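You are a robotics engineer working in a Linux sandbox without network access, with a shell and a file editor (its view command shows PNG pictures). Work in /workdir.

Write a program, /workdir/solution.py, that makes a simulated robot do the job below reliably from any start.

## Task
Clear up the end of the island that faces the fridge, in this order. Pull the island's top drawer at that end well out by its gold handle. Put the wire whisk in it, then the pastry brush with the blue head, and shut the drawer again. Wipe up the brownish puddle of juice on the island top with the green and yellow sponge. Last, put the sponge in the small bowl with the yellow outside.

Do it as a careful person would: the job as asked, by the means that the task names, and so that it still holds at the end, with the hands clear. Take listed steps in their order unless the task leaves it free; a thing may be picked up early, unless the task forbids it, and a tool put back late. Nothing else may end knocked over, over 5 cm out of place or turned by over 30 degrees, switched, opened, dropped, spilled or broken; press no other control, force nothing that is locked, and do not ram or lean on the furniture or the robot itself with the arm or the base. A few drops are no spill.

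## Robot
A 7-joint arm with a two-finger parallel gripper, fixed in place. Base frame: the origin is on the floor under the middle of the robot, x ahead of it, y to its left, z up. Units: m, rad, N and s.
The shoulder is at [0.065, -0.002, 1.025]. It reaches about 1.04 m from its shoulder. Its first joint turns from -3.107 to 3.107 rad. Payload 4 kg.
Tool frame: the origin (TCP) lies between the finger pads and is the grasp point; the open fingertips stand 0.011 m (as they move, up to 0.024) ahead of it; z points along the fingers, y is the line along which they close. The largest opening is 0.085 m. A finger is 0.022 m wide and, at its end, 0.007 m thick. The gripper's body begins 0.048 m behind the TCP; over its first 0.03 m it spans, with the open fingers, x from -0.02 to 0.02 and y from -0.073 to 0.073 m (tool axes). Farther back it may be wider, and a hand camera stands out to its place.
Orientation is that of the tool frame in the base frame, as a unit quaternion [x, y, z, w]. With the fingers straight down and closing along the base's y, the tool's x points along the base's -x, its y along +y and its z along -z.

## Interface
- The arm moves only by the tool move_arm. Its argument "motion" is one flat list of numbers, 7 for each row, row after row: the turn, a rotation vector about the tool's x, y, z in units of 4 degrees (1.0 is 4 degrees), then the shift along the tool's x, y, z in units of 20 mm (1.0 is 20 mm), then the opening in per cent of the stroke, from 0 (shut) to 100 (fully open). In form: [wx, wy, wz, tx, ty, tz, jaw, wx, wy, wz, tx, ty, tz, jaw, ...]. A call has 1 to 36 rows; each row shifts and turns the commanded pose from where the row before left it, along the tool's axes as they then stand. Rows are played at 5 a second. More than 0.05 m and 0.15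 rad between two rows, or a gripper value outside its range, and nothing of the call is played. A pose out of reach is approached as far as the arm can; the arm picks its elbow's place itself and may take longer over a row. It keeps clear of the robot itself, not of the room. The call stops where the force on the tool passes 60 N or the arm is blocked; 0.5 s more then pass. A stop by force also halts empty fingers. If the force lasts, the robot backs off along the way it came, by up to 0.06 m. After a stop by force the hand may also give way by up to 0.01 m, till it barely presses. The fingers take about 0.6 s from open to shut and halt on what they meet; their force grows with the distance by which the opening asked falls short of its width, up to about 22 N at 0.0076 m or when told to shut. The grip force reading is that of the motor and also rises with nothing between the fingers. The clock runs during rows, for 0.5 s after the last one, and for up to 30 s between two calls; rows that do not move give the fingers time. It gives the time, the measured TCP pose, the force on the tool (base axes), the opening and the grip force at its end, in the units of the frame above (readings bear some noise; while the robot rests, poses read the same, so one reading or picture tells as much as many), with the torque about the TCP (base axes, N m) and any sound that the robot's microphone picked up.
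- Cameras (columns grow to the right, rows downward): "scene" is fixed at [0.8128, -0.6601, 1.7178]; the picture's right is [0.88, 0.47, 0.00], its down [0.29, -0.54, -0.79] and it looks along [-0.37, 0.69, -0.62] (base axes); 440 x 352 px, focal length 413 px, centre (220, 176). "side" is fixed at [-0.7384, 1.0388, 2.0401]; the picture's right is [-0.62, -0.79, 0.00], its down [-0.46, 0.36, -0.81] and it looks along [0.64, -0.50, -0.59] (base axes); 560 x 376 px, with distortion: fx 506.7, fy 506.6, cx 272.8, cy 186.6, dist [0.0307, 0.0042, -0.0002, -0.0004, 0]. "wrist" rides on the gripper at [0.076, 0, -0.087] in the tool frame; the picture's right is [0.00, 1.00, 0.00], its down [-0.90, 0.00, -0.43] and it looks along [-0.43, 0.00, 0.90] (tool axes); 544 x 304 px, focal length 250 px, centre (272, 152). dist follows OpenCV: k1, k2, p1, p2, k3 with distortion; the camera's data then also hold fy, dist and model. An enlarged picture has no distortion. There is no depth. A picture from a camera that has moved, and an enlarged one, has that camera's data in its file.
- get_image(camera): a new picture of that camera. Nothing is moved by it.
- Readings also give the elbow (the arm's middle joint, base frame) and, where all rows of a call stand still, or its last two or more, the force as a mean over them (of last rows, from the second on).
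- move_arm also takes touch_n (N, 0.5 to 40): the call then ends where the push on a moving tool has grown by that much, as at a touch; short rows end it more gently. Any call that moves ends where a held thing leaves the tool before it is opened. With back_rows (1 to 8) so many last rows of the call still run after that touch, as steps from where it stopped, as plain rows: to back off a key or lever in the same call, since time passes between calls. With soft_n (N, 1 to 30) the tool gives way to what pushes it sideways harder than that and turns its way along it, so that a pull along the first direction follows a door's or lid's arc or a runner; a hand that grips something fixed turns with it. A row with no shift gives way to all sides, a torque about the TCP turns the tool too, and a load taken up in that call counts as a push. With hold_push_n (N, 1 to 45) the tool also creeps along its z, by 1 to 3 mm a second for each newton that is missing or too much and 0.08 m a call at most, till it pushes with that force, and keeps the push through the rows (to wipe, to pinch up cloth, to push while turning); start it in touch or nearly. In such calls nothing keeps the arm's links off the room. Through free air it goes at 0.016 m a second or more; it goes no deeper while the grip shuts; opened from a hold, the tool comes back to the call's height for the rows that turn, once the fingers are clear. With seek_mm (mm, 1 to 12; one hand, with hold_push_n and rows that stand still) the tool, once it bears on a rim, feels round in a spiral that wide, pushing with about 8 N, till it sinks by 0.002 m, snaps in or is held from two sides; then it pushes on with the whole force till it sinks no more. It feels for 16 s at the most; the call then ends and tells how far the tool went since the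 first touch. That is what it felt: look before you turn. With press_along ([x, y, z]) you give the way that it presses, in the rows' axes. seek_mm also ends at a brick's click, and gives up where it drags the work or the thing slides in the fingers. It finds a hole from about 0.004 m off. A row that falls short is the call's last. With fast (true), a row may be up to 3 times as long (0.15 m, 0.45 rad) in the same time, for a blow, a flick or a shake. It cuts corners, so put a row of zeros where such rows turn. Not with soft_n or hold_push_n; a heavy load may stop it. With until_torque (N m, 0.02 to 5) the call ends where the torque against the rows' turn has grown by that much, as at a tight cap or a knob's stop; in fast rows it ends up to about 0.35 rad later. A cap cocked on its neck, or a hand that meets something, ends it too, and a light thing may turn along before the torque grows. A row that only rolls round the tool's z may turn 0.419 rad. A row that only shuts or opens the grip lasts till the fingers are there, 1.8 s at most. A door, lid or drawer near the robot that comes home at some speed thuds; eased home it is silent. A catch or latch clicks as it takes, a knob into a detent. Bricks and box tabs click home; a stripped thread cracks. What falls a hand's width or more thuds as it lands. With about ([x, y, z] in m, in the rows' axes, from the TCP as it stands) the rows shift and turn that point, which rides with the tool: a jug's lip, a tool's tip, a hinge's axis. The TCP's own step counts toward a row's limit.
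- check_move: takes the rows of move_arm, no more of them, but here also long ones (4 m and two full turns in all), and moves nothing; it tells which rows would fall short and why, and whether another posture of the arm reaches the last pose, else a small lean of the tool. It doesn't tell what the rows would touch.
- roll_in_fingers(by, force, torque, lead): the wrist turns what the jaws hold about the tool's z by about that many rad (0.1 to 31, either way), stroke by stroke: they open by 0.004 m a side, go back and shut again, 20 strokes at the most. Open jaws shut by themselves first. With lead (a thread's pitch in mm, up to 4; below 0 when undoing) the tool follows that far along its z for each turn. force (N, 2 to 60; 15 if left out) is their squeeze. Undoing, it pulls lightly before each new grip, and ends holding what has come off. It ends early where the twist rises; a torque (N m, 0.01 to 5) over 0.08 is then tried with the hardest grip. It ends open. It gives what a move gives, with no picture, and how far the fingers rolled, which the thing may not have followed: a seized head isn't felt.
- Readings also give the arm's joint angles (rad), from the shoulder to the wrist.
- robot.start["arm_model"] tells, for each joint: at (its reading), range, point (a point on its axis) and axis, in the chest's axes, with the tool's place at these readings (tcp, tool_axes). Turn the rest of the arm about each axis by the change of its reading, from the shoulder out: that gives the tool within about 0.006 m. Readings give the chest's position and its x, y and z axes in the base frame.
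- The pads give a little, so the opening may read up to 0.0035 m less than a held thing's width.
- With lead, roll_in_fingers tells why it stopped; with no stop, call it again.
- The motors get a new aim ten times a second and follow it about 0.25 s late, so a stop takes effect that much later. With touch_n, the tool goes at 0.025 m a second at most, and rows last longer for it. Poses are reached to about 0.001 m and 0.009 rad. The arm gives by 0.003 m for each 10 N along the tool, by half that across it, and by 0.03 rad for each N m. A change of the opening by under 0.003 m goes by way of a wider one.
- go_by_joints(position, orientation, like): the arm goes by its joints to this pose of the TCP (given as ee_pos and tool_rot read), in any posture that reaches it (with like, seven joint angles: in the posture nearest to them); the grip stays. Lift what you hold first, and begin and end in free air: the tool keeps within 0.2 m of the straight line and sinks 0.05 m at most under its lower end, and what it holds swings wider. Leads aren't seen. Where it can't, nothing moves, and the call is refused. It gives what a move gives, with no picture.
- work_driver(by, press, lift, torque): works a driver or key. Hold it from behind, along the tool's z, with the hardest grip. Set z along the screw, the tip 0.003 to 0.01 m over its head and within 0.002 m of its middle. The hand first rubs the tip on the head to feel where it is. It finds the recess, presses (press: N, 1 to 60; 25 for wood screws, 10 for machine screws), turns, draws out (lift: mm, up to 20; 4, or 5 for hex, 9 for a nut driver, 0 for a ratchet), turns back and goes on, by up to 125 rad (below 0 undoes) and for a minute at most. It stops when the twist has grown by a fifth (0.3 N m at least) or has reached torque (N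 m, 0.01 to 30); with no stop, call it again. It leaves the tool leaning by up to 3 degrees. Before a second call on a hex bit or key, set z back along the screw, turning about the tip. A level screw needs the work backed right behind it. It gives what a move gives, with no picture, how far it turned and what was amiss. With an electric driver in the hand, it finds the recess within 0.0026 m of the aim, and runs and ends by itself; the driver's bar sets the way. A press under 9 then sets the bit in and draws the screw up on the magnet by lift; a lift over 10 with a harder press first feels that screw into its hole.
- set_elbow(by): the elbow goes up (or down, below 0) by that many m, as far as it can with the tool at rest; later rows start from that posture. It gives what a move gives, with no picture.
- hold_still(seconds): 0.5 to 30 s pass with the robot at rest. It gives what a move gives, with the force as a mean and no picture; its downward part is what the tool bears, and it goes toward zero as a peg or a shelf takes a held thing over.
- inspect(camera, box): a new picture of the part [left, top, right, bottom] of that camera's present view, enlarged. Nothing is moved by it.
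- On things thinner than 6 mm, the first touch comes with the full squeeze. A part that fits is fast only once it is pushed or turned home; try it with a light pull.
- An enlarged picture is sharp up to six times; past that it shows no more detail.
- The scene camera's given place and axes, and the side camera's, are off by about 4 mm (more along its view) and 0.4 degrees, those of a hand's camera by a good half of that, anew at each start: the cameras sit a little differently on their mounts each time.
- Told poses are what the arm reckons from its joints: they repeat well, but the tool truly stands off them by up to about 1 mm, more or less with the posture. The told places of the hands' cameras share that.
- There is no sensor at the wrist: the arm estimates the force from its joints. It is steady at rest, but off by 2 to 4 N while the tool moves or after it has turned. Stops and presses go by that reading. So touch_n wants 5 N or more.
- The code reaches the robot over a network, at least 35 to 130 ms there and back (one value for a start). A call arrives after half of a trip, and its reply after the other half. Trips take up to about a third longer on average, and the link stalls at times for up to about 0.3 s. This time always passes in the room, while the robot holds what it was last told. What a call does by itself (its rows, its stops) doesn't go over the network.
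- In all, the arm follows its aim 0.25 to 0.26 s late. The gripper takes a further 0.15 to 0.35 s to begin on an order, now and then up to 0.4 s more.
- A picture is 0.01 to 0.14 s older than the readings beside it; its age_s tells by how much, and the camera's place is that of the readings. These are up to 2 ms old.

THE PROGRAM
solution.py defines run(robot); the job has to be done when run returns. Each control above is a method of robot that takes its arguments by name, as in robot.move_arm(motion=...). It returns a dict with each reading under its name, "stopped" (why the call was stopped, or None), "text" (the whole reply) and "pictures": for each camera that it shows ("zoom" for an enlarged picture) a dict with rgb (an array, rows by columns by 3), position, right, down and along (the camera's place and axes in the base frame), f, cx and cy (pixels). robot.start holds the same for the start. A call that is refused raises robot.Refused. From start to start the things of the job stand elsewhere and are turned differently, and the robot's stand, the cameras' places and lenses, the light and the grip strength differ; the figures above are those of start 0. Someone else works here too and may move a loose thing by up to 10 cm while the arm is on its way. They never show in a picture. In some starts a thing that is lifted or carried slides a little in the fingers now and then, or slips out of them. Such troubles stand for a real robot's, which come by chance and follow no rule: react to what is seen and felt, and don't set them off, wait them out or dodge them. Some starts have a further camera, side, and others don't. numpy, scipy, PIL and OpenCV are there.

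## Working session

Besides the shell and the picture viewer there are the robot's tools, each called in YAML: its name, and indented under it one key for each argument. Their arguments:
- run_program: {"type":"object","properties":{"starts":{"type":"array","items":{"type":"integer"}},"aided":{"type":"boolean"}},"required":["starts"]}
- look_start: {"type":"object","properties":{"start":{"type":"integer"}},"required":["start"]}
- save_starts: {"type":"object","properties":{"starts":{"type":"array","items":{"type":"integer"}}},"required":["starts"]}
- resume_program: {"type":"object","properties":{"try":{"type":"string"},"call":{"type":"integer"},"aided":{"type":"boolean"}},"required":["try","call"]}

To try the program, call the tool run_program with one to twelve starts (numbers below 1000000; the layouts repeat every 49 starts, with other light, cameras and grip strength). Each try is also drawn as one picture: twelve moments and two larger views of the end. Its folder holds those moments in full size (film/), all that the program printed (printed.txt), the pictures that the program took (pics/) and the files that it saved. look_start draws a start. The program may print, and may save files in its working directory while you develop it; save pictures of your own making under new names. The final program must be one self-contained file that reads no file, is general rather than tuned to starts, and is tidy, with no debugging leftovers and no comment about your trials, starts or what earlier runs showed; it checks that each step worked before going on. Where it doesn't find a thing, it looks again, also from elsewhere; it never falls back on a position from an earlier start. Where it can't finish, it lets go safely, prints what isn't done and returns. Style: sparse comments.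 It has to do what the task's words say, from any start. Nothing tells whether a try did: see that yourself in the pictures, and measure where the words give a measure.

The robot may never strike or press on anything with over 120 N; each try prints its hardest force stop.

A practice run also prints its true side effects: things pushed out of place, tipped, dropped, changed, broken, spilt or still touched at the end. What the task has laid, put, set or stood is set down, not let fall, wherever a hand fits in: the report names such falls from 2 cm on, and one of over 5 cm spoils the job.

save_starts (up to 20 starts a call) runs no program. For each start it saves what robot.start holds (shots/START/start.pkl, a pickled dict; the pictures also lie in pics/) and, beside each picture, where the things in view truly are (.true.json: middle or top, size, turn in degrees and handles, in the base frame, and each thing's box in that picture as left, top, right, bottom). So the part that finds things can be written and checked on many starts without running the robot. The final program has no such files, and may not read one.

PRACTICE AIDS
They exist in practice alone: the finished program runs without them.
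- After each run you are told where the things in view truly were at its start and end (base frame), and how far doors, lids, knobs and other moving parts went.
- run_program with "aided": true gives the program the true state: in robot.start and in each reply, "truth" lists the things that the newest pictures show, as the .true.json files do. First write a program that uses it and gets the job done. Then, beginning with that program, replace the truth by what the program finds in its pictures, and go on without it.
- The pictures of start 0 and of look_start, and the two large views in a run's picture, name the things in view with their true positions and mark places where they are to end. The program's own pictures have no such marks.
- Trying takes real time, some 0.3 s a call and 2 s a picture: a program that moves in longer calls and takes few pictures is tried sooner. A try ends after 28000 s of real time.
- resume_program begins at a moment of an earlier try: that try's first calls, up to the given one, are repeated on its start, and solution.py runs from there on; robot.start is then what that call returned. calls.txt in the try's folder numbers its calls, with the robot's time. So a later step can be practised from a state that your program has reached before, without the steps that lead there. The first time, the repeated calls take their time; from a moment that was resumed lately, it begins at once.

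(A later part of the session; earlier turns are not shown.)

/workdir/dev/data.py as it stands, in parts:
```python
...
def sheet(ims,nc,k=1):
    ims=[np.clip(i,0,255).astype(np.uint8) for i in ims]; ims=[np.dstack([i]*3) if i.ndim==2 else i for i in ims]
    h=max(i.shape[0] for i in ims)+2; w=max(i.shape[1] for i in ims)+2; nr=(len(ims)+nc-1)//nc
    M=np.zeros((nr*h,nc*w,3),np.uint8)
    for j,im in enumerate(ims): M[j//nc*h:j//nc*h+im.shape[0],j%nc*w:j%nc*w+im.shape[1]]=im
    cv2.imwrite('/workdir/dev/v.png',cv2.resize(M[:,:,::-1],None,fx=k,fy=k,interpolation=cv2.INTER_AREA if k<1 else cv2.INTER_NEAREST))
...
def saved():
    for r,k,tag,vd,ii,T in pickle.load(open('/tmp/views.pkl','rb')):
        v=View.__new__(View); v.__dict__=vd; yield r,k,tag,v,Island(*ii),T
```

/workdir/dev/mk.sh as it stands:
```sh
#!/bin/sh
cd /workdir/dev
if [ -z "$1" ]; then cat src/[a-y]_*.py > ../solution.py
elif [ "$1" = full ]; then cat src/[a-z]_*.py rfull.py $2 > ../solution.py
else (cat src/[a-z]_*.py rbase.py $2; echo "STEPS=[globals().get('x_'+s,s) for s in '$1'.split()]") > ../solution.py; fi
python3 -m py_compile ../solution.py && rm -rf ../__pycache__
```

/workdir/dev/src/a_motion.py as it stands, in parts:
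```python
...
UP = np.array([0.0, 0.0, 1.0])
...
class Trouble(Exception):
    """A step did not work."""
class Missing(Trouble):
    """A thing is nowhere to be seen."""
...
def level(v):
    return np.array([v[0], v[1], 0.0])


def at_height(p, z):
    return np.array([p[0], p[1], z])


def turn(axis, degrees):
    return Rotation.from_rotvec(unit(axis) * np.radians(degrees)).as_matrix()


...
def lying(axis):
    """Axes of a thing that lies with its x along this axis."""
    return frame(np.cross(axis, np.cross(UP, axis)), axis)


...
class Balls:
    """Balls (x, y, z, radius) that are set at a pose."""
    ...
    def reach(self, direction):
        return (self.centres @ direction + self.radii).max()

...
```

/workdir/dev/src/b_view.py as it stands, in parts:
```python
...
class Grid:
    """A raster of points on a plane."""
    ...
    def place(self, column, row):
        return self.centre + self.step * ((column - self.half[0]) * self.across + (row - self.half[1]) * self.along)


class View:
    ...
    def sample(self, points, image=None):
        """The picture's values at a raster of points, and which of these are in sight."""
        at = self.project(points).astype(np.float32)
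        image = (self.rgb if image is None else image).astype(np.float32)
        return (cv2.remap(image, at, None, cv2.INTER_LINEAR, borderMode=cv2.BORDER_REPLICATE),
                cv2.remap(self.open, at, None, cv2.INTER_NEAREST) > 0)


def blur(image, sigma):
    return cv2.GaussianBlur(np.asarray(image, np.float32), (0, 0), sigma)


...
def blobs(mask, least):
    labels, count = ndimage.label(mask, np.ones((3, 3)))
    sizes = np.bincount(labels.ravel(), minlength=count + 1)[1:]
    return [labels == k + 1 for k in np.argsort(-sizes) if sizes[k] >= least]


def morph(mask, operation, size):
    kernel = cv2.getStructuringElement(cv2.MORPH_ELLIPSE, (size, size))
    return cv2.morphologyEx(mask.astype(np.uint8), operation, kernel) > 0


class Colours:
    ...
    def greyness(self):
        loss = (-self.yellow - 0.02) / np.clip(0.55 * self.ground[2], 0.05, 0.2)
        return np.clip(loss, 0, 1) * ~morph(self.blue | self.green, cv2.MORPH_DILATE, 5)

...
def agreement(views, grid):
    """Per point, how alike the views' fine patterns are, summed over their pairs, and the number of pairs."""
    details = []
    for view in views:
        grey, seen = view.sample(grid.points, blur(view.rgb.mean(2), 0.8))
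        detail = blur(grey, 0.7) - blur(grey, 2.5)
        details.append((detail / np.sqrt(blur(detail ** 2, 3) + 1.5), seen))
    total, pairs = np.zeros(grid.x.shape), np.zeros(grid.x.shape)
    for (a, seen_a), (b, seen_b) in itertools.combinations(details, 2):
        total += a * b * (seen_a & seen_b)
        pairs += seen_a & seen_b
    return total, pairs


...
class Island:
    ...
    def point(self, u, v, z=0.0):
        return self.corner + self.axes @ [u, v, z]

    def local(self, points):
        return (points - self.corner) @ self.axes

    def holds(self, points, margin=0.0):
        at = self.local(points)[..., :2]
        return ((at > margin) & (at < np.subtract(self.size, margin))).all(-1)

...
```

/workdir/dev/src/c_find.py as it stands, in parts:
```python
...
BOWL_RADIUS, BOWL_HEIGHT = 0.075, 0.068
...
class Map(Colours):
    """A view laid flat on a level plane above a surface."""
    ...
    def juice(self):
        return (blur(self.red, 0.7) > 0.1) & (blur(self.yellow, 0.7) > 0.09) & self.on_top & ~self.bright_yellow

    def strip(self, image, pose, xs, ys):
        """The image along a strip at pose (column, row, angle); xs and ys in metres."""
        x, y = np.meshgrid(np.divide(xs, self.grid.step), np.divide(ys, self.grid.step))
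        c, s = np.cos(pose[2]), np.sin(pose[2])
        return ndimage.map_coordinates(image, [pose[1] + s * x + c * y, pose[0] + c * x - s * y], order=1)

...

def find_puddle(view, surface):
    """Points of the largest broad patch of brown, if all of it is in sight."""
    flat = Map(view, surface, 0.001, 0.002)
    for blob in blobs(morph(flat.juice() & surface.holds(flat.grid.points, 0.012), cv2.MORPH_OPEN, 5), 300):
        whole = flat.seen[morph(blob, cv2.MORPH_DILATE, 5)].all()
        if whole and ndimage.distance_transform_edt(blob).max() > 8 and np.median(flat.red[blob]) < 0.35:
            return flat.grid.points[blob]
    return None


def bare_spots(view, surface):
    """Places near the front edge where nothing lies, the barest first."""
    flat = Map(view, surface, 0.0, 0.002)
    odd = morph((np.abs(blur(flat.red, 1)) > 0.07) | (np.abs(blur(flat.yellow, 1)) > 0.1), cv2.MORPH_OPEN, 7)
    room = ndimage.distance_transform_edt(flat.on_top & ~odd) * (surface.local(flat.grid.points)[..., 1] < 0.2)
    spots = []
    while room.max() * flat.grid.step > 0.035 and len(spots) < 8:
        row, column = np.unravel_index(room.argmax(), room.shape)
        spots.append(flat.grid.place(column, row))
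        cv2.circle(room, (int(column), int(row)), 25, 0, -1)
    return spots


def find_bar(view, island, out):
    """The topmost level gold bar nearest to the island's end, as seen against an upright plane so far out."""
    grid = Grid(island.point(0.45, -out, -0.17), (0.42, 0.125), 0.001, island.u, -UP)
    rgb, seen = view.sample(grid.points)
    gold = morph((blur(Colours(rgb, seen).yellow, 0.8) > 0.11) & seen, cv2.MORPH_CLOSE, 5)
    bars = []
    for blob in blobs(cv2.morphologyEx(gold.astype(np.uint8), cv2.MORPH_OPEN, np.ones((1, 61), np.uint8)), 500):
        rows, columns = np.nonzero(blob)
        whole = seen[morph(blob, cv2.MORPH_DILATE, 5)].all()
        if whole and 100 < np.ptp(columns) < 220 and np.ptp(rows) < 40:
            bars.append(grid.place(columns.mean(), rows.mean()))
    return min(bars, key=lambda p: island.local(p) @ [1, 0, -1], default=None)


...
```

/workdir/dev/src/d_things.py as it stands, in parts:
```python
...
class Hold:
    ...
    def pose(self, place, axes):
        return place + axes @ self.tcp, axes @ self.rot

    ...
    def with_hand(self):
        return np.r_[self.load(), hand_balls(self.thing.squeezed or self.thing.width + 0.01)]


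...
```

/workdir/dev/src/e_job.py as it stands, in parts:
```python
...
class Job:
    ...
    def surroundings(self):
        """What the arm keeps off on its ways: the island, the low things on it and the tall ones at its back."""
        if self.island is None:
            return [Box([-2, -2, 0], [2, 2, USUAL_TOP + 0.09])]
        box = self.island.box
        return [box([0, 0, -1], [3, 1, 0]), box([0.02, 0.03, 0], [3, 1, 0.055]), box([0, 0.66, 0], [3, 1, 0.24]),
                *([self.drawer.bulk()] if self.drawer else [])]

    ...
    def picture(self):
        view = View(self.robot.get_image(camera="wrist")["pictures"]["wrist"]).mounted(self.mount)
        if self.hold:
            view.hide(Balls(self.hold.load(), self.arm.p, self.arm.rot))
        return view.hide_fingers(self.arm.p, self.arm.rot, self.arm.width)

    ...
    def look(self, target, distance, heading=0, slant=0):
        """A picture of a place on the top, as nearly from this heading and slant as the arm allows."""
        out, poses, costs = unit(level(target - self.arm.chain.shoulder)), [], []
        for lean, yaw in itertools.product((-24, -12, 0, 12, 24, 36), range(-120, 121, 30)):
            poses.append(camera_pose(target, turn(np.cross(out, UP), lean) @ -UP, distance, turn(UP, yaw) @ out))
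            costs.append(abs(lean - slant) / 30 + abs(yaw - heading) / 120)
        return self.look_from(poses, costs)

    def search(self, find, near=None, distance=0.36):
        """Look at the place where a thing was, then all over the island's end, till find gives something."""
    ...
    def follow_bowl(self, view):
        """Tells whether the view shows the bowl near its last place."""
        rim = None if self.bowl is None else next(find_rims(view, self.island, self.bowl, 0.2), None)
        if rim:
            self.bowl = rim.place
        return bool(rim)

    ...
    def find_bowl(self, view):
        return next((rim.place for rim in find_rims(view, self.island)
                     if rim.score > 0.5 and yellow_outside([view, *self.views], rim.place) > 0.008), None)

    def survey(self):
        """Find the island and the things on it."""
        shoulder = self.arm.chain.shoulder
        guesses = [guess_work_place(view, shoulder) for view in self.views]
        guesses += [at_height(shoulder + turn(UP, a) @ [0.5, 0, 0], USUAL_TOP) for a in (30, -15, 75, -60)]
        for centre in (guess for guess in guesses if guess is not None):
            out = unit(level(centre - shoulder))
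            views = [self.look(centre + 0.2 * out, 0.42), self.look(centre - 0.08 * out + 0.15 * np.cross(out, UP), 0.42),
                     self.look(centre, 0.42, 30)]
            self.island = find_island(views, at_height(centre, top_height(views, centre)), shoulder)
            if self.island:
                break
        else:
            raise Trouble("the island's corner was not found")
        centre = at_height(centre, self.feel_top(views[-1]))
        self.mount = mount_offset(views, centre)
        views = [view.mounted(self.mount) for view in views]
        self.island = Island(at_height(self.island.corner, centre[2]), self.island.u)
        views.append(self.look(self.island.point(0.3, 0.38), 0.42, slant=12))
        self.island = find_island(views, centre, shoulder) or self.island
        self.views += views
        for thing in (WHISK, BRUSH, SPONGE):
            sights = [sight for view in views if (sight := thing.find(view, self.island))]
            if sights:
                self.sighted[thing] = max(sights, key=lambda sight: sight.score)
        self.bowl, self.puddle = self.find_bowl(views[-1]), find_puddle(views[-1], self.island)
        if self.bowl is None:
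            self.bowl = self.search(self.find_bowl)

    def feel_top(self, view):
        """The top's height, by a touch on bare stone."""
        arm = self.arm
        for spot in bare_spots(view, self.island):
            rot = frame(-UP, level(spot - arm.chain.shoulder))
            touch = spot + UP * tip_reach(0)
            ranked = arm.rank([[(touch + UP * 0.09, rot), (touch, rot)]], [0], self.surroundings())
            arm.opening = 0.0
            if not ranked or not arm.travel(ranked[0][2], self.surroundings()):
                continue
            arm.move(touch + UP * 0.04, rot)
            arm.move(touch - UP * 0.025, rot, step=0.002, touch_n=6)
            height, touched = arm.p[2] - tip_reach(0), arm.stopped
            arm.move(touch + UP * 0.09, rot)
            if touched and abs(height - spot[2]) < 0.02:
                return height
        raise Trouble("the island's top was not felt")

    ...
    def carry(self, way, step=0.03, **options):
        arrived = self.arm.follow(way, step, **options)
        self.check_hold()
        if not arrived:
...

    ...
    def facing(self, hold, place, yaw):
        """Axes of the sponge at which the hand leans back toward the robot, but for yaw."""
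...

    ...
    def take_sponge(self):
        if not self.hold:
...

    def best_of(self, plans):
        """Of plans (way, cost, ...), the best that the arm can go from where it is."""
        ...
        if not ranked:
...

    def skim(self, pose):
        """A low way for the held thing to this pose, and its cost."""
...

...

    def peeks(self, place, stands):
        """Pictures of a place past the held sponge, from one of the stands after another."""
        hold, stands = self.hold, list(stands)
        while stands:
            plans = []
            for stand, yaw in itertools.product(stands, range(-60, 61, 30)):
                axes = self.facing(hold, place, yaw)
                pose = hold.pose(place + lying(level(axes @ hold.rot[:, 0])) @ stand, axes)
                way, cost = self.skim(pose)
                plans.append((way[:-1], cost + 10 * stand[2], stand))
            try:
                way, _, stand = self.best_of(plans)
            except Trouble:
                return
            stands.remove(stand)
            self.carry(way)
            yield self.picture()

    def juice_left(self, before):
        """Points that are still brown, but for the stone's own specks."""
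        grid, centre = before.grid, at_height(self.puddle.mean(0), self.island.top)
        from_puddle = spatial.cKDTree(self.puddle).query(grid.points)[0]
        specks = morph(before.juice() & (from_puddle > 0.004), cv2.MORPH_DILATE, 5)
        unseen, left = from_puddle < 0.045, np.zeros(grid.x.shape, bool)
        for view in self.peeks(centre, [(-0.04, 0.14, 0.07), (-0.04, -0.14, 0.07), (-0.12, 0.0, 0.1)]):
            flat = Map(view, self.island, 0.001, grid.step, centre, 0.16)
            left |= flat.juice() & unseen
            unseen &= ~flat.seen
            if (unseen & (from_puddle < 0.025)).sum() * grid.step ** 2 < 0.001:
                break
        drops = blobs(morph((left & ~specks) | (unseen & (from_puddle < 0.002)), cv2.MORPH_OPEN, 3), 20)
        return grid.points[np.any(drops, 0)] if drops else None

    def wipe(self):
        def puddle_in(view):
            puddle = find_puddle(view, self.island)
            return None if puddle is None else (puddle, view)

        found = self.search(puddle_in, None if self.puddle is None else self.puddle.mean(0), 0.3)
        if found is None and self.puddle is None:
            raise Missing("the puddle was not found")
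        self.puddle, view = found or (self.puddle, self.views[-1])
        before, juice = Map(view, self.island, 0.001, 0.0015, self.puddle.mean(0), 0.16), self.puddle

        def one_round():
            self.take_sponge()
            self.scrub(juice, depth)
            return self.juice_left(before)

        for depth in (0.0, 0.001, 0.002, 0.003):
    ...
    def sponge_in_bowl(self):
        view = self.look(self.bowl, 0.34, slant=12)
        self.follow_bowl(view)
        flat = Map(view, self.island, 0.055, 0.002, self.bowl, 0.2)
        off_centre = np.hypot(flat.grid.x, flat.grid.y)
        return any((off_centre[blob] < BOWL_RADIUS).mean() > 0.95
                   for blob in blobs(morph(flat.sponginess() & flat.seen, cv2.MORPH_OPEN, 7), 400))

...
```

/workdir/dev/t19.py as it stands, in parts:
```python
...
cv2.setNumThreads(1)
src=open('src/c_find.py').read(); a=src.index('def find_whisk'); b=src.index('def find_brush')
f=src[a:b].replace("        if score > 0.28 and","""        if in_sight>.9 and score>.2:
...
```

```bash
cd /workdir/dev; python3 - <<'E'
s=open('src/c_find.py').read()
a=s.index('def find_puddle'); b=s.index('def find_bar')
s=s[:a]+'''def find_puddle(view, surface):
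    """Points of the largest broad patch of brown, if all of it is in sight."""
    flat = Map(view, surface, 0.001, 0.002)
    for blob in blobs(morph(flat.juice() & surface.holds(flat.grid.points, 0.012), cv2.MORPH_OPEN, 5), 300):
        with_glints = ndimage.binary_fill_holes(morph(blob, cv2.MORPH_CLOSE, 15))
        whole = flat.seen[morph(blob, cv2.MORPH_DILATE, 5)].all()
        if whole and ndimage.distance_transform_edt(with_glints).max() > 9 and np.median(flat.red[blob]) < 0.35:
            return flat.grid.points[with_glints]
    return None


def bare_spots(view, surface, near):
    """Places by the front edge where nothing lies, the barest and nearest first."""
    flat = Map(view, surface, 0.0, 0.002)
    odd = morph((np.abs(blur(flat.red, 1)) > 0.07) | (np.abs(blur(flat.yellow, 1)) > 0.1), cv2.MORPH_OPEN, 7)
    room = ndimage.distance_transform_edt(flat.on_top & ~odd) * flat.grid.step
    worth = 1 + np.minimum(room, 0.07) - 0.2 * np.linalg.norm(flat.grid.points - near, axis=-1)
    worth *= (room > 0.035) & (surface.local(flat.grid.points)[..., 1] < 0.2)
    while worth.any():
        row, column = np.unravel_index(worth.argmax(), worth.shape)
        yield flat.grid.place(column, row)
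        cv2.circle(worth, (int(column), int(row)), 30, 0, -1)


'''+s[b:]
open('src/c_find.py','w').write(s)

s=open('src/e_job.py').read()
s=s.replace("self.feel_top(views[-1]))","self.feel_top(views[-1], centre))").replace("def feel_top(self, view):","def feel_top(self, view, near):").replace("bare_spots(view, self.island):","bare_spots(view, self.island, near):")
s=s.replace('''        """The top's height, by a touch on bare stone."""''','''        """The top's height, by a touch on bare stone if there is some in reach."""''')
s=s.replace('''        raise Trouble("the island's top was not felt")''','''        return self.island.top''')
a=s.index('    def peeks('); b=s.index('    def juice_left')
s=s[:a]+'''    def peeks(self, place):
        """Pictures of a place past the held sponge, from one side after another."""
        hold, stands = self.hold, [(-0.05, 0.14, 0.065), (-0.05, -0.14, 0.065), (-0.13, 0.0, 0.09)]
        while stands:
            plans = []
            for stand, yaw, tip in itertools.product(stands, (-45, 0, 45), (0, 15, 30)):
                axes, tilt = self.facing(hold, place, yaw), turn(np.cross(place - self.arm.chain.shoulder, UP), tip)
                way, cost = self.skim(hold.pose(place + tilt @ lying(level(axes @ hold.rot[:, 0])) @ stand, tilt @ axes))
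                if Balls(hold.with_hand(), *way[-2]).room(self.surroundings()[:1]) > 0.015:
                    plans.append((way[:-1], cost + 10 * stand[2] + tip / 40, stand))
            try:
                way, _, stand = self.best_of(plans)
            except Trouble:
                return
            stands.remove(stand)
            self.carry(way)
            yield self.picture()

'''+s[b:]
s=s.replace("self.peeks(centre, [(-0.04, 0.14, 0.07), (-0.04, -0.14, 0.07), (-0.12, 0.0, 0.1)])","self.peeks(centre)")
s=s.replace('''        view = self.look(self.bowl, 0.34, slant=12)
        self.follow_bowl(view)
''','''        view = self.search(lambda view: view if self.follow_bowl(view) else None, self.bowl)
        if view is None:
            raise Missing("the bowl is not where it was")
''')
s=s.replace('''        arm = self.arm
        if not self.hold and self.sponge_in_bowl():
            return
        self.take_sponge()
        stands = [(-0.125, 0.0, 0.1), (-0.08, 0.13, 0.12), (-0.08, -0.13, 0.12), (-0.22, 0.0, 0.14)]
        if not any(self.follow_bowl(view) for view in self.peeks(self.bowl, stands)):
            raise Trouble("the bowl is not where it was")
''','''        arm, hand_free = self.arm, not self.hold
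        if hand_free and self.sponge_in_bowl():
            return
        self.take_sponge()
        if not any(self.follow_bowl(view) for view in self.peeks(self.bowl + BOWL_HEIGHT * UP)) and not hand_free:
            raise Trouble("the bowl is not seen past the sponge")
''')
open('src/e_job.py','w').write(s)
E
cat > t21.py <<'E'
from data import *
n=0;miss=[];fp=[];sz=[]
for r,k,tag,v,isl,T in saved():
    if tag in('bowl','put'): continue
    c=isl.point(.29,.27); G=Grid(c,.06,.004); rgb,seen=v.sample(G.points)
    p=find_puddle(v,isl)
    if p is not None and np.linalg.norm(p.mean(0)-c)>.03: fp.append((r,k,np.round(isl.local(p.mean(0)),2),len(p)))
    elif p is not None: sz.append(len(p))
    elif seen.all(): miss.append((r,k,tag))
print(len(sz),np.percentile(sz,[0,5,50,95,100]),'miss',miss,'fp',fp)
E
python3 t21.py; ./mk.sh full
```

```text
133 [ 546.   774.  1365.  1457.8 1521. ] miss [('013_14', 8, 'survey'), ('015_5', 42, 'wipe'), ('015_5', 60, 'wipe'), ('015_5', 78, 'wipe'), ('015_5', 88, 'wipe'), ('015_5', 98, 'wipe'), ('017_21', 10, 'survey')] fp []
```

```bash
cd /workdir/dev; cat > t21.py <<'E'
from data import *
ims=[]
for r,k,tag,v,isl,T in saved():
    if tag in('bowl','put') or r=='015_5': continue
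    c=isl.point(.29,.27); G=Grid(c,.06,.004); rgb,seen=v.sample(G.points)
    if not seen.all(): continue
    p=find_puddle(v,isl)
    if p is None or len(p)<1200:
        f=Map(v,isl,.001,.001,c,.075); im=f.rgb.astype(np.uint8).copy(); cv2.putText(im,f'{r} {k} {0 if p is None else len(p)}',(2,11),0,.45,(255,0,0),1); ims+=[im,f.juice()*255]
print(len(ims)); sheet(ims[:32],8)
E
python3 t21.py
```

```text
50
```

View /workdir/dev/v.png

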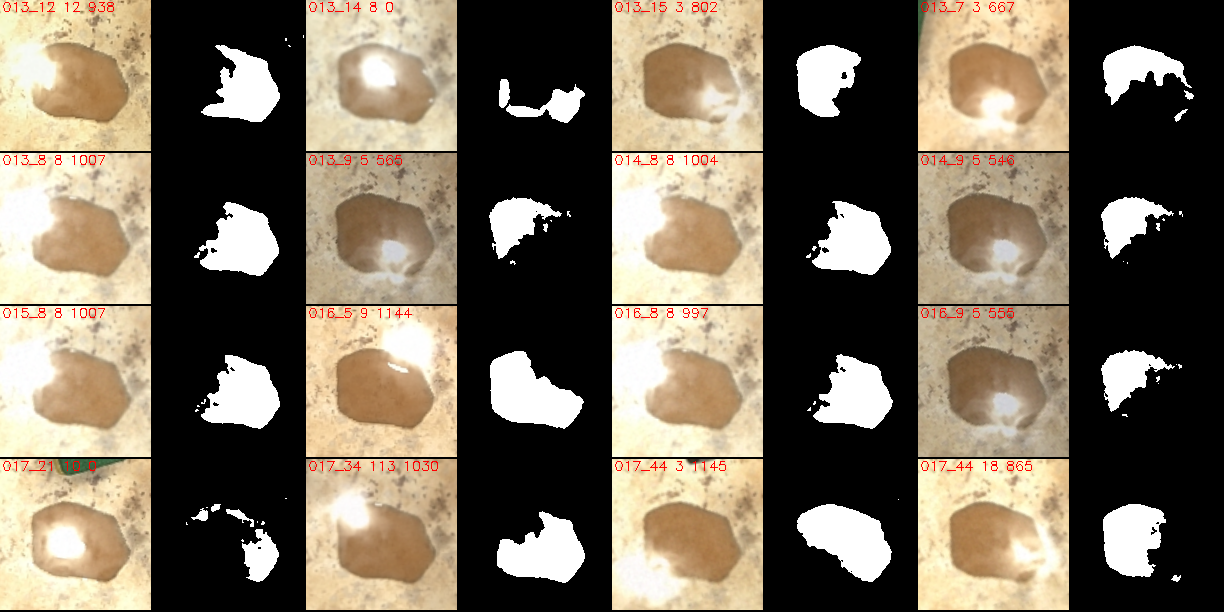

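```bash
cd /workdir/dev; python3 - <<'E'
s=open('src/e_job.py').read()
a=s.index('    def juice_left('); b=s.index('        def one_round')
s=s[:a]+'''    def juice_left(self, before):
        """Points that are still brown, but for the stone's own specks."""
        grid, centre = before.grid, at_height(self.puddle.mean(0), self.island.top)
        from_puddle = spatial.cKDTree(self.puddle).query(grid.points)[0]
        specks = morph(before.juice() & (from_puddle > 0.004), cv2.MORPH_DILATE, 5)
        unseen, left = from_puddle < 0.045, np.zeros(grid.x.shape, bool)
        for view in self.peeks(centre):
            flat = Map(view, self.island, 0.001, grid.step, centre, 0.16)
            left |= flat.juice() & unseen
            unseen &= flat.glare() | ~flat.seen
            if unseen[from_puddle < 0.02].mean() < 0.08:
                break
        if unseen[from_puddle < 0.002].mean() > 0.6:
            return self.puddle
        drops = blobs(morph(left & ~specks, cv2.MORPH_OPEN, 3), 20)
        return grid.points[np.any(drops, 0)] if drops else None

    def note_puddle(self, view):
        """Keeps the largest outline, since glare hides parts of it. Gives the view if it shows the puddle."""
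        puddle = find_puddle(view, self.island)
        if puddle is not None and (self.puddle is None or len(puddle) > len(self.puddle)):
            self.puddle = puddle
        return None if puddle is None else view

    def wipe(self):
        view = self.search(self.note_puddle, None if self.puddle is None else self.puddle.mean(0), 0.3)
        if self.puddle is None:
            raise Missing("the puddle was not found")
        before, juice = Map(view or self.views[-1], self.island, 0.001, 0.0015, self.puddle.mean(0), 0.16), self.puddle

'''+s[b:]
s=s.replace('''        self.bowl, self.puddle = self.find_bowl(views[-1]), find_puddle(views[-1], self.island)
''','''        for view in views:
            self.note_puddle(view)
        self.bowl = self.find_bowl(views[-1])
''')
open('src/e_job.py','w').write(s)
s=open('src/c_find.py').read()
s=s.replace('''    def strip(self, image''','''    def glare(self):
        return morph(blur(self.greyness() * (self.light > 0), 3) > 0.9, cv2.MORPH_DILATE, 15)

    def strip(self, image''')
open('src/c_find.py','w').write(s)
E
./mk.sh full
```

```text
(no output)
```

run_program:
  starts: [73,92,53,87,90,91,96,97,65,59,62,49]
  aided: true

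```text
start 73: the program ran to its end; ended at 339 s after 143 calls; force stops 0; side effects: none; picture: runs/020_start73/film.png
truly, at the start (base frame, m): left top drawer middle [0.668, 0.554, 0.766], slid to 0.0 (shut 0.0, open 0.46); whisk middle [0.342, 0.778, 0.937], turned 45.0 degrees; pastry brush middle [0.524, 0.379, 0.916], turned 166.0 degrees; sponge middle [0.296, 0.482, 0.926]; cereal bowl middle [0.599, 0.759, 0.944], turned 13.0 degrees
truly, at the end (base frame, m): left top drawer middle [0.668, 0.554, 0.766], slid to 0.0 (shut 0.0, open 0.46); whisk middle [0.538, 0.649, 0.769], turned 0.0 degrees; pastry brush middle [0.564, 0.455, 0.748], turned 180.0 degrees; sponge middle [0.607, 0.771, 0.956]; cereal bowl middle [0.598, 0.758, 0.944], turned 12.0 degrees; lemon middle [0.75, 0.92, 0.938], turned 0.0 degrees; kitchen scale middle [0.87, 0.77, 0.919], turned 0.0 degrees; apple middle [0.387, 1.041, 0.955], turned 0.0 degrees; serving bowl middle [0.42, 1.05, 0.96], turned 0.0 degrees
truly, parts that move: left top drawer slides from 0 (shut) to 460 (open) mm: 0 at the start, 0 to 399 on the way, 0 at the end; left pantry door turns from 0 (shut) to 95 (open) degrees: 0 at the start, 0 to 0 on the way, 0 at the end; right pantry door turns from 0 (shut) to 105 (open) degrees: 0 at the start, 0 to 0 on the way, 0 at the end; kitchen scale tare button slides from 0 (shut) to 2 (open) mm: -0 at the start, -0 to -0 on the way, -0 at the end; dial turns from 0 (shut) to 355 (open) degrees: 0 at the start, 0 to 0 on the way, 0 at the end
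18 20 28 32 11 24 10 All done.

start 92: the program ran to its end; ended at 278 s after 122 calls; force stops 0; side effects: none; picture: runs/020_start92/film.png
truly, at the start (base frame, m): left top drawer middle [0.518, 0.604, 0.766], slid to 0.0 (shut 0.0, open 0.46); whisk middle [0.17, 0.82, 0.937], turned 90.0 degrees; pastry brush middle [0.342, 0.49, 0.916], turned -67.0 degrees; sponge middle [0.161, 0.593, 0.926]; cereal bowl middle [0.425, 0.885, 0.944], turned -5.0 degrees
truly, at the end (base frame, m): left top drawer middle [0.518, 0.604, 0.766], slid to 0.0 (shut 0.0, open 0.46); whisk middle [0.328, 0.526, 0.769], turned 179.0 degrees; pastry brush middle [0.524, 0.504, 0.748], turned 1.0 degrees; sponge middle [0.43, 0.903, 0.958]; cereal bowl middle [0.425, 0.885, 0.944], turned -5.0 degrees; lemon middle [0.6, 0.97, 0.938], turned 0.0 degrees; serving bowl middle [0.27, 1.1, 0.96], turned 0.0 degrees; apple middle [0.237, 1.091, 0.955], turned 0.0 degrees; water jug middle [0.52, 1.1, 1.015], turned -60.0 degrees; kitchen scale middle [0.72, 0.82, 0.919], turned 0.0 degrees; orange middle [0.303, 1.121, 0.956], turned 39.0 degrees; kitchen scale tare button middle [0.775, 0.734, 0.929], slid to -0.0 (shut 0.0, open 0.002)
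truly, parts that move: left top drawer slides from 0 (shut) to 460 (open) mm: 0 at the start, 0 to 182.5 on the way, 0 at the end; kitchen scale tare button slides from 0 (shut) to 2 (open) mm: -0 at the start, -0 to -0 on the way, -0 at the end; right pantry door turns from 0 (shut) to 105 (open) degrees: 0 at the start, 0 to 0 on the way, 0 at the end; left pantry door turns from 0 (shut) to 95 (open) degrees: 0 at the start, 0 to 0 on the way, 0 at the end; dial turns from 0 (shut) to 355 (open) degrees: 0 at the start, 0 to 0 on the way, 0 at the end
16 20 23 22 10 21 10 All done.

start 53: the program ran to its end; ended at 297 s after 133 calls; force stops 0; side effects: none; picture: runs/020_start53/film.png
truly, at the start (base frame, m): left top drawer middle [0.722, 0.061, 0.766], slid to 0.0 (shut 0.0, open 0.46); whisk middle [0.629, 0.46, 0.937], turned 45.0 degrees; pastry brush middle [0.498, 0.089, 0.916], turned 109.0 degrees; sponge middle [0.409, 0.246, 0.926]; cereal bowl middle [0.842, 0.284, 0.944], turned -121.0 degrees
truly, at the end (base frame, m): left top drawer middle [0.722, 0.061, 0.766], slid to 0.0 (shut 0.0, open 0.46); whisk middle [0.576, 0.084, 0.767], turned 137.0 degrees; pastry brush middle [0.648, -0.014, 0.748], turned 139.0 degrees; sponge middle [0.849, 0.286, 0.952]; cereal bowl middle [0.842, 0.284, 0.944], turned -121.0 degrees; lemon middle [1.039, 0.262, 0.938], turned -45.0 degrees; kitchen scale middle [1.018, 0.071, 0.919], turned -45.0 degrees; water jug middle [1.075, 0.411, 1.015], turned -105.0 degrees; serving bowl middle [0.898, 0.587, 0.96], turned -45.0 degrees; apple middle [0.868, 0.604, 0.955], turned -45.0 degrees; orange middle [0.936, 0.579, 0.956], turned -6.0 degrees; kitchen scale tare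 button middle [0.996, -0.029, 0.929], slid to -0.0 (shut 0.0, open 0.002)
truly, parts that move: left top drawer slides from 0 (shut) to 460 (open) mm: 0 at the start, 0 to 184.8 on the way, 0 at the end; kitchen scale tare button slides from 0 (shut) to 2 (open) mm: -0 at the start, -0 to -0 on the way, -0 at the end; right pantry door turns from 0 (shut) to 105 (open) degrees: 0 at the start, 0 to 0 on the way, 0 at the end; left pantry door turns from 0 (shut) to 95 (open) degrees: 0 at the start, 0 to 0 on the way, 0 at the end; dial turns from 0 (shut) to 355 (open) degrees: 0 at the start, 0 to 0 on the way, 0 at the end
16 20 27 34 9 18 9 All done.

start 87: the program ran to its end; ended at 281 s after 116 calls; force stops 0; side effects: none; picture: runs/020_start87/film.png
truly, at the start (base frame, m): left top drawer middle [0.793, 0.062, 0.766], slid to 0.0 (shut 0.0, open 0.46); whisk middle [0.7, 0.46, 0.937], turned 45.0 degrees; pastry brush middle [0.435, 0.26, 0.916], turned 42.0 degrees; sponge middle [0.495, 0.146, 0.926]; cereal bowl middle [0.866, 0.297, 0.944], turned 30.0 degrees
truly, at the end (base frame, m): left top drawer middle [0.793, 0.062, 0.766], slid to 0.0 (shut 0.0, open 0.46); whisk middle [0.739, 0.13, 0.769], turned 134.0 degrees; pastry brush middle [0.678, 0.04, 0.748], turned -45.0 degrees; sponge middle [0.875, 0.3, 0.952]; cereal bowl middle [0.866, 0.297, 0.944], turned 30.0 degrees; lemon middle [1.11, 0.262, 0.938], turned -45.0 degrees; serving bowl middle [0.969, 0.587, 0.96], turned -45.0 degrees; apple middle [0.939, 0.604, 0.955], turned -45.0 degrees; water jug middle [1.145, 0.411, 1.015], turned -105.0 degrees; kitchen scale middle [1.089, 0.071, 0.919], turned -45.0 degrees; orange middle [1.007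, 0.579, 0.956], turned -6.0 degrees
truly, parts that move: left top drawer slides from 0 (shut) to 460 (open) mm: 0 at the start, 0 to 297.1 on the way, 0 at the end; kitchen scale tare button slides from 0 (shut) to 2 (open) mm: -0 at the start, -0 to -0 on the way, -0 at the end; left pantry door turns from 0 (shut) to 95 (open) degrees: 0 at the start, 0 to 0 on the way, 0 at the end; right pantry door turns from 0 (shut) to 105 (open) degrees: 0 at the start, 0 to 0 on the way, 0 at the end
14 20 19 24 11 18 10 All done.

start 90: the program ran to its end; ended at 328 s after 138 calls; force stops 0; side effects: none; picture: runs/020_start90/film.png
truly, at the start (base frame, m): left top drawer middle [0.654, -0.268, 0.766], slid to 0.0 (shut 0.0, open 0.46); whisk middle [0.87, 0.08, 0.937], turned 0.0 degrees; pastry brush middle [0.523, 0.058, 0.916], turned -56.0 degrees; sponge middle [0.804, -0.017, 0.926]; cereal bowl middle [0.874, -0.224, 0.944], turned 112.0 degrees
truly, at the end (base frame, m): left top drawer middle [0.654, -0.268, 0.766], slid to 0.0001 (shut 0.0, open 0.46); whisk middle [0.657, -0.111, 0.769], turned 89.0 degrees; pastry brush middle [0.557, -0.229, 0.748], turned 91.0 degrees; sponge middle [0.876, -0.227, 0.95]; cereal bowl middle [0.874, -0.224, 0.944], turned 112.0 degrees; lemon middle [1.02, -0.35, 0.938], turned -90.0 degrees; kitchen scale middle [0.87, -0.47, 0.919], turned -90.0 degrees; kitchen scale tare button middle [0.784, -0.525, 0.929], slid to -0.0 (shut 0.0, open 0.002); water jug middle [1.15, -0.27, 1.015], turned -150.0 degrees
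truly, parts that move: left top drawer slides from 0 (shut) to 460 (open) mm: 0 at the start, 0 to 285.5 on the way, 0.1 at the end; kitchen scale tare button slides from 0 (shut) to 2 (open) mm: -0 at the start, -0 to -0 on the way, -0 at the end; right pantry door turns from 0 (shut) to 105 (open) degrees: 0 at the start, 0 to 0 on the way, 0 at the end; left pantry door turns from 0 (shut) to 95 (open) degrees: 0 at the start, 0 to 0 on the way, 0 at the end; dial turns from 0 (shut) to 355 (open) degrees: 0 at the start, 0 to 0 on the way, 0 at the end
15 24 24 25 19 21 10 All done.

start 91: the program ran to its end; ended at 294 s after 126 calls; force stops 0; side effects: whisk on the floor; picture: runs/020_start91/film.png
truly, at the start (base frame, m): left top drawer middle [0.718, 0.554, 0.766], slid to 0.0 (shut 0.0, open 0.46); whisk middle [0.37, 0.77, 0.937], turned 90.0 degrees; pastry brush middle [0.66, 0.436, 0.916], turned 31.0 degrees; sponge middle [0.376, 0.551, 0.926]; cereal bowl middle [0.623, 0.793, 0.944], turned 81.0 degrees
truly, at the end (base frame, m): left top drawer middle [0.718, 0.554, 0.766], slid to 0.0 (shut 0.0, open 0.46); whisk middle [-0.273, 0.906, 0.025], turned 151.0 degrees; pastry brush middle [0.652, 0.645, 0.748], turned 0.0 degrees; sponge middle [0.635, 0.812, 0.96]; cereal bowl middle [0.623, 0.793, 0.944], turned 81.0 degrees; lemon middle [0.8, 0.92, 0.938], turned 0.0 degrees; apple middle [0.437, 1.041, 0.955], turned 0.0 degrees; serving bowl middle [0.47, 1.05, 0.96], turned 0.0 degrees; orange middle [0.503, 1.071, 0.956], turned 39.0 degrees; water jug middle [0.72, 1.05, 1.015], turned -60.0 degrees; kitchen scale middle [0.92, 0.77, 0.919], turned 0.0 degrees
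truly, parts that move: left top drawer slides from 0 (shut) to 460 (open) mm: 0 at the start, 0 to 397.4 on the way, 0 at the end; left pantry door turns from 0 (shut) to 95 (open) degrees: 0 at the start, 0 to 0 on the way, 0 at the end; right pantry door turns from 0 (shut) to 105 (open) degrees: 0 at the start, 0 to 0 on the way, 0 at the end; dial turns from 0 (shut) to 355 (open) degrees: 0 at the start, 0 to 0 on the way, 0 at the end
15 20 30 20 14 17 10 Not done: putting the whisk in the drawer (the whisk is not seen in the drawer)

start 96: the program ran to its end; ended at 282 s after 123 calls; force stops 0; side effects: none; picture: runs/020_start96/film.png
truly, at the start (base frame, m): left top drawer middle [0.722, 0.132, 0.766], slid to 0.0 (shut 0.0, open 0.46); whisk middle [0.629, 0.531, 0.937], turned 45.0 degrees; pastry brush middle [0.493, 0.217, 0.916], turned 150.0 degrees; sponge middle [0.463, 0.388, 0.926]; cereal bowl middle [0.785, 0.415, 0.944], turned 111.0 degrees
truly, at the end (base frame, m): left top drawer middle [0.722, 0.132, 0.766], slid to 0.0 (shut 0.0, open 0.46); whisk middle [0.586, 0.163, 0.767], turned 140.0 degrees; pastry brush middle [0.663, 0.062, 0.748], turned -44.0 degrees; sponge middle [0.791, 0.419, 0.952]; cereal bowl middle [0.785, 0.415, 0.944], turned 111.0 degrees; apple middle [0.868, 0.675, 0.955], turned -45.0 degrees; serving bowl middle [0.898, 0.658, 0.96], turned -45.0 degrees; lemon middle [1.039, 0.333, 0.938], turned -45.0 degrees; orange middle [0.936, 0.65, 0.956], turned -6.0 degrees; water jug middle [1.075, 0.481, 1.015], turned -105.0 degrees
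truly, parts that move: left top drawer slides from 0 (shut) to 460 (open) mm: 0 at the start, 0 to 197 on the way, 0 at the end; kitchen scale tare button slides from 0 (shut) to 2 (open) mm: -0 at the start, -0 to -0 on the way, -0 at the end; right pantry door turns from 0 (shut) to 105 (open) degrees: 0 at the start, 0 to 0 on the way, 0 at the end; left pantry door turns from 0 (shut) to 95 (open) degrees: 0 at the start, 0 to 0 on the way, 0 at the end
15 22 21 24 12 19 10 All done.

start 97: the program ran to its end; ended at 400 s after 186 calls; force stops 0; side effects: none; picture: runs/020_start97/film.png
truly, at the start (base frame, m): left top drawer middle [0.568, 0.554, 0.766], slid to 0.0 (shut 0.0, open 0.46); whisk middle [0.185, 0.751, 0.937], turned -77.0 degrees; pastry brush middle [0.355, 0.413, 0.916], turned 88.0 degrees; sponge middle [0.194, 0.4, 0.926]; cereal bowl middle [0.478, 0.775, 0.944], turned 82.0 degrees
truly, at the end (base frame, m): left top drawer middle [0.568, 0.554, 0.766], slid to 0.0003 (shut 0.0, open 0.46); whisk middle [0.398, 0.65, 0.769], turned -1.0 degrees; pastry brush middle [0.474, 0.685, 0.757], turned 2.0 degrees; sponge middle [0.479, 0.776, 0.951]; cereal bowl middle [0.478, 0.775, 0.944], turned 82.0 degrees; lemon middle [0.65, 0.92, 0.938], turned 0.0 degrees; kitchen scale middle [0.77, 0.77, 0.919], turned 0.0 degrees; apple middle [0.287, 1.041, 0.955], turned 0.0 degrees; serving bowl middle [0.32, 1.05, 0.96], turned 0.0 degrees
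truly, parts that move: left top drawer slides from 0 (shut) to 460 (open) mm: 0 at the start, 0 to 401.3 on the way, 0.3 at the end; kitchen scale tare button slides from 0 (shut) to 2 (open) mm: -0 at the start, -0 to -0 on the way, -0 at the end; left pantry door turns from 0 (shut) to 95 (open) degrees: 0 at the start, 0 to 0 on the way, 0 at the end; right pantry door turns from 0 (shut) to 105 (open) degrees: 0 at the start, 0 to 0 on the way, 0 at the end; dial turns from 0 (shut) to 355 (open) degrees: 0 at the start, 0 to 0 on the way, 0 at the end
20 22 20 71 13 30 10 All done.

start 65: the program ran to its end; ended at 303 s after 125 calls; force stops 0; side effects: none; picture: runs/020_start65/film.png
truly, at the start (base frame, m): left top drawer middle [0.568, 0.554, 0.766], slid to 0.0 (shut 0.0, open 0.46); whisk middle [0.18, 0.767, 0.937], turned -90.0 degrees; pastry brush middle [0.235, 0.473, 0.916], turned -178.0 degrees; sponge middle [0.486, 0.48, 0.926]; cereal bowl middle [0.356, 0.783, 0.944], turned -10.0 degrees
truly, at the end (base frame, m): left top drawer middle [0.568, 0.554, 0.766], slid to 0.0004 (shut 0.0, open 0.46); whisk middle [0.402, 0.662, 0.769], turned -2.0 degrees; pastry brush middle [0.469, 0.457, 0.748], turned 0.0 degrees; sponge middle [0.358, 0.789, 0.951]; cereal bowl middle [0.356, 0.783, 0.944], turned -10.0 degrees; apple middle [0.287, 1.041, 0.955], turned 0.0 degrees; serving bowl middle [0.32, 1.05, 0.96], turned 0.0 degrees; orange middle [0.353, 1.071, 0.956], turned 39.0 degrees
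truly, parts that move: left top drawer slides from 0 (shut) to 460 (open) mm: 0 at the start, 0 to 397.9 on the way, 0.4 at the end; kitchen scale tare button slides from 0 (shut) to 2 (open) mm: -0 at the start, -0 to -0 on the way, -0 at the end; right pantry door turns from 0 (shut) to 105 (open) degrees: 0 at the start, 0 to 0 on the way, 0 at the end; left pantry door turns from 0 (shut) to 95 (open) degrees: 0 at the start, 0 to 0 on the way, 0 at the end
18 23 23 22 11 19 9 All done.

start 59: the program ran to its end; ended at 204 s after 88 calls; force stops 0; side effects: none; picture: runs/020_start59/film.png
truly, at the start (base frame, m): left top drawer middle [0.368, 0.554, 0.766], slid to 0.0 (shut 0.0, open 0.46); whisk middle [0.003, 0.696, 0.937], turned 74.0 degrees; pastry brush middle [0.149, 0.457, 0.916], turned -178.0 degrees; sponge middle [0.025, 0.386, 0.926]; cereal bowl middle [0.18, 0.785, 0.944], turned -107.0 degrees
truly, at the end (base frame, m): left top drawer middle [0.368, 0.554, 0.766], slid to 0.0 (shut 0.0, open 0.46); whisk middle [0.003, 0.696, 0.937], turned 74.0 degrees; pastry brush middle [0.149, 0.457, 0.916], turned -178.0 degrees; sponge middle [0.18, 0.787, 0.951]; cereal bowl middle [0.18, 0.785, 0.944], turned -107.0 degrees; apple middle [0.087, 1.041, 0.955], turned 0.0 degrees; serving bowl middle [0.12, 1.05, 0.96], turned 0.0 degrees; lemon middle [0.45, 0.92, 0.938], turned 0.0 degrees; orange middle [0.153, 1.071, 0.956], turned 39.0 degrees; water jug middle [0.37, 1.05, 1.015], turned -60.0 degrees
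truly, parts that move: left top drawer slides from 0 (shut) to 460 (open) mm: 0 at the start, 0 to 132.5 on the way, 0 at the end; kitchen scale tare button slides from 0 (shut) to 2 (open) mm: -0 at the start, -0 to -0 on the way, -0 at the end; right pantry door turns from 0 (shut) to 105 (open) degrees: 0 at the start, 0 to 0 on the way, 0 at the end; left pantry door turns from 0 (shut) to 95 (open) degrees: 0 at the start, 0 to 0 on the way, 0 at the end
32 17 8 21 9 Not done: pulling the drawer well out and putting the whisk and the brush in (it meets the robot's pedestal after 0.13 m, which leaves no room for the hand)

start 62: the program ran to its end; ended at 195 s after 86 calls; force stops 0; side effects: sponge was laid on the spill, not wiped over it; picture: runs/020_start62/film.png
truly, at the start (base frame, m): left top drawer middle [0.652, 0.132, 0.766], slid to 0.0 (shut 0.0, open 0.46); whisk middle [0.558, 0.531, 0.937], turned 45.0 degrees; pastry brush middle [0.429, 0.281, 0.916], turned -150.0 degrees; sponge middle [0.479, 0.137, 0.926]; cereal bowl middle [0.766, 0.344, 0.944], turned 132.0 degrees
truly, at the end (base frame, m): left top drawer middle [0.652, 0.132, 0.766], slid to -0.0 (shut 0.0, open 0.46); whisk middle [0.558, 0.531, 0.937], turned 45.0 degrees; pastry brush middle [0.429, 0.281, 0.916], turned -150.0 degrees; sponge middle [0.768, 0.344, 0.951]; cereal bowl middle [0.766, 0.344, 0.944], turned 132.0 degrees; lemon middle [0.969, 0.333, 0.938], turned -45.0 degrees; kitchen scale middle [0.947, 0.142, 0.919], turned -45.0 degrees; water jug middle [1.004, 0.481, 1.015], turned -105.0 degrees; kitchen scale tare button middle [0.926, 0.042, 0.929], slid to -0.0 (shut 0.0, open 0.002); serving bowl middle [0.827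, 0.658, 0.96], turned -45.0 degrees; apple middle [0.797, 0.675, 0.955], turned -45.0 degrees; orange middle [0.865, 0.65, 0.956], turned -6.0 degrees
truly, parts that move: left top drawer slides from 0 (shut) to 460 (open) mm: 0 at the start, 0 to 96.9 on the way, -0 at the end; kitchen scale tare button slides from 0 (shut) to 2 (open) mm: -0 at the start, -0 to -0 on the way, -0 at the end; right pantry door turns from 0 (shut) to 105 (open) degrees: 0 at the start, 0 to 0 on the way, 0 at the end; left pantry door turns from 0 (shut) to 95 (open) degrees: 0 at the start, 0 to 0 on the way, 0 at the end; dial turns from 0 (shut) to 355 (open) degrees: 0 at the start, 0 to 0 on the way, 0 at the end
16 18 8 34 9 Not done: pulling the drawer well out and putting the whisk and the brush in (it meets the robot's pedestal after 0.10 m, which leaves no room for the hand)

start 49: the program ran to its end; ended at 168 s after 79 calls; force stops 0; side effects: none; picture: runs/020_start49/film.png
truly, at the start (base frame, m): left top drawer middle [0.581, 0.132, 0.766], slid to 0.0 (shut 0.0, open 0.46); whisk middle [0.462, 0.532, 0.937], turned -112.0 degrees; pastry brush middle [0.235, 0.259, 0.916], turned -33.0 degrees; sponge middle [0.342, 0.342, 0.926]; cereal bowl middle [0.697, 0.376, 0.944], turned 57.0 degrees
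truly, at the end (base frame, m): left top drawer middle [0.581, 0.132, 0.766], slid to 0.0 (shut 0.0, open 0.46); whisk middle [0.462, 0.532, 0.937], turned -112.0 degrees; pastry brush middle [0.235, 0.259, 0.916], turned -33.0 degrees; sponge middle [0.697, 0.376, 0.95]; cereal bowl middle [0.697, 0.376, 0.944], turned 57.0 degrees; lemon middle [0.898, 0.332, 0.938], turned -45.0 degrees; water jug middle [0.933, 0.481, 1.015], turned -105.0 degrees; kitchen scale middle [0.877, 0.141, 0.919], turned -45.0 degrees; serving bowl middle [0.757, 0.658, 0.96], turned -45.0 degrees; apple middle [0.727, 0.675, 0.955], turned -45.0 degrees; orange middle [0.795, 0.65, 0.956], turned -6.0 degrees; kitchen scale tare button middle [0.855, 0.042, 0.929], slid to -0.0 (shut 0.0, open 0.002)
truly, parts that move: left top drawer slides from 0 (shut) to 460 (open) mm: 0 at the start, 0 to 31.7 on the way, 0 at the end; kitchen scale tare button slides from 0 (shut) to 2 (open) mm: -0 at the start, -0 to -0 on the way, -0 at the end; right pantry door turns from 0 (shut) to 105 (open) degrees: 0 at the start, 0 to 0 on the way, 0 at the end; left pantry door turns from 0 (shut) to 95 (open) degrees: 0 at the start, 0 to 0 on the way, 0 at the end; dial turns from 0 (shut) to 355 (open) degrees: 0 at the start, 0 to 0 on the way, 0 at the end
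18 18 8 25 9 Not done: pulling the drawer well out and putting the whisk and the brush in (it meets the robot's pedestal after 0.03 m, which leaves no room for the hand)
```

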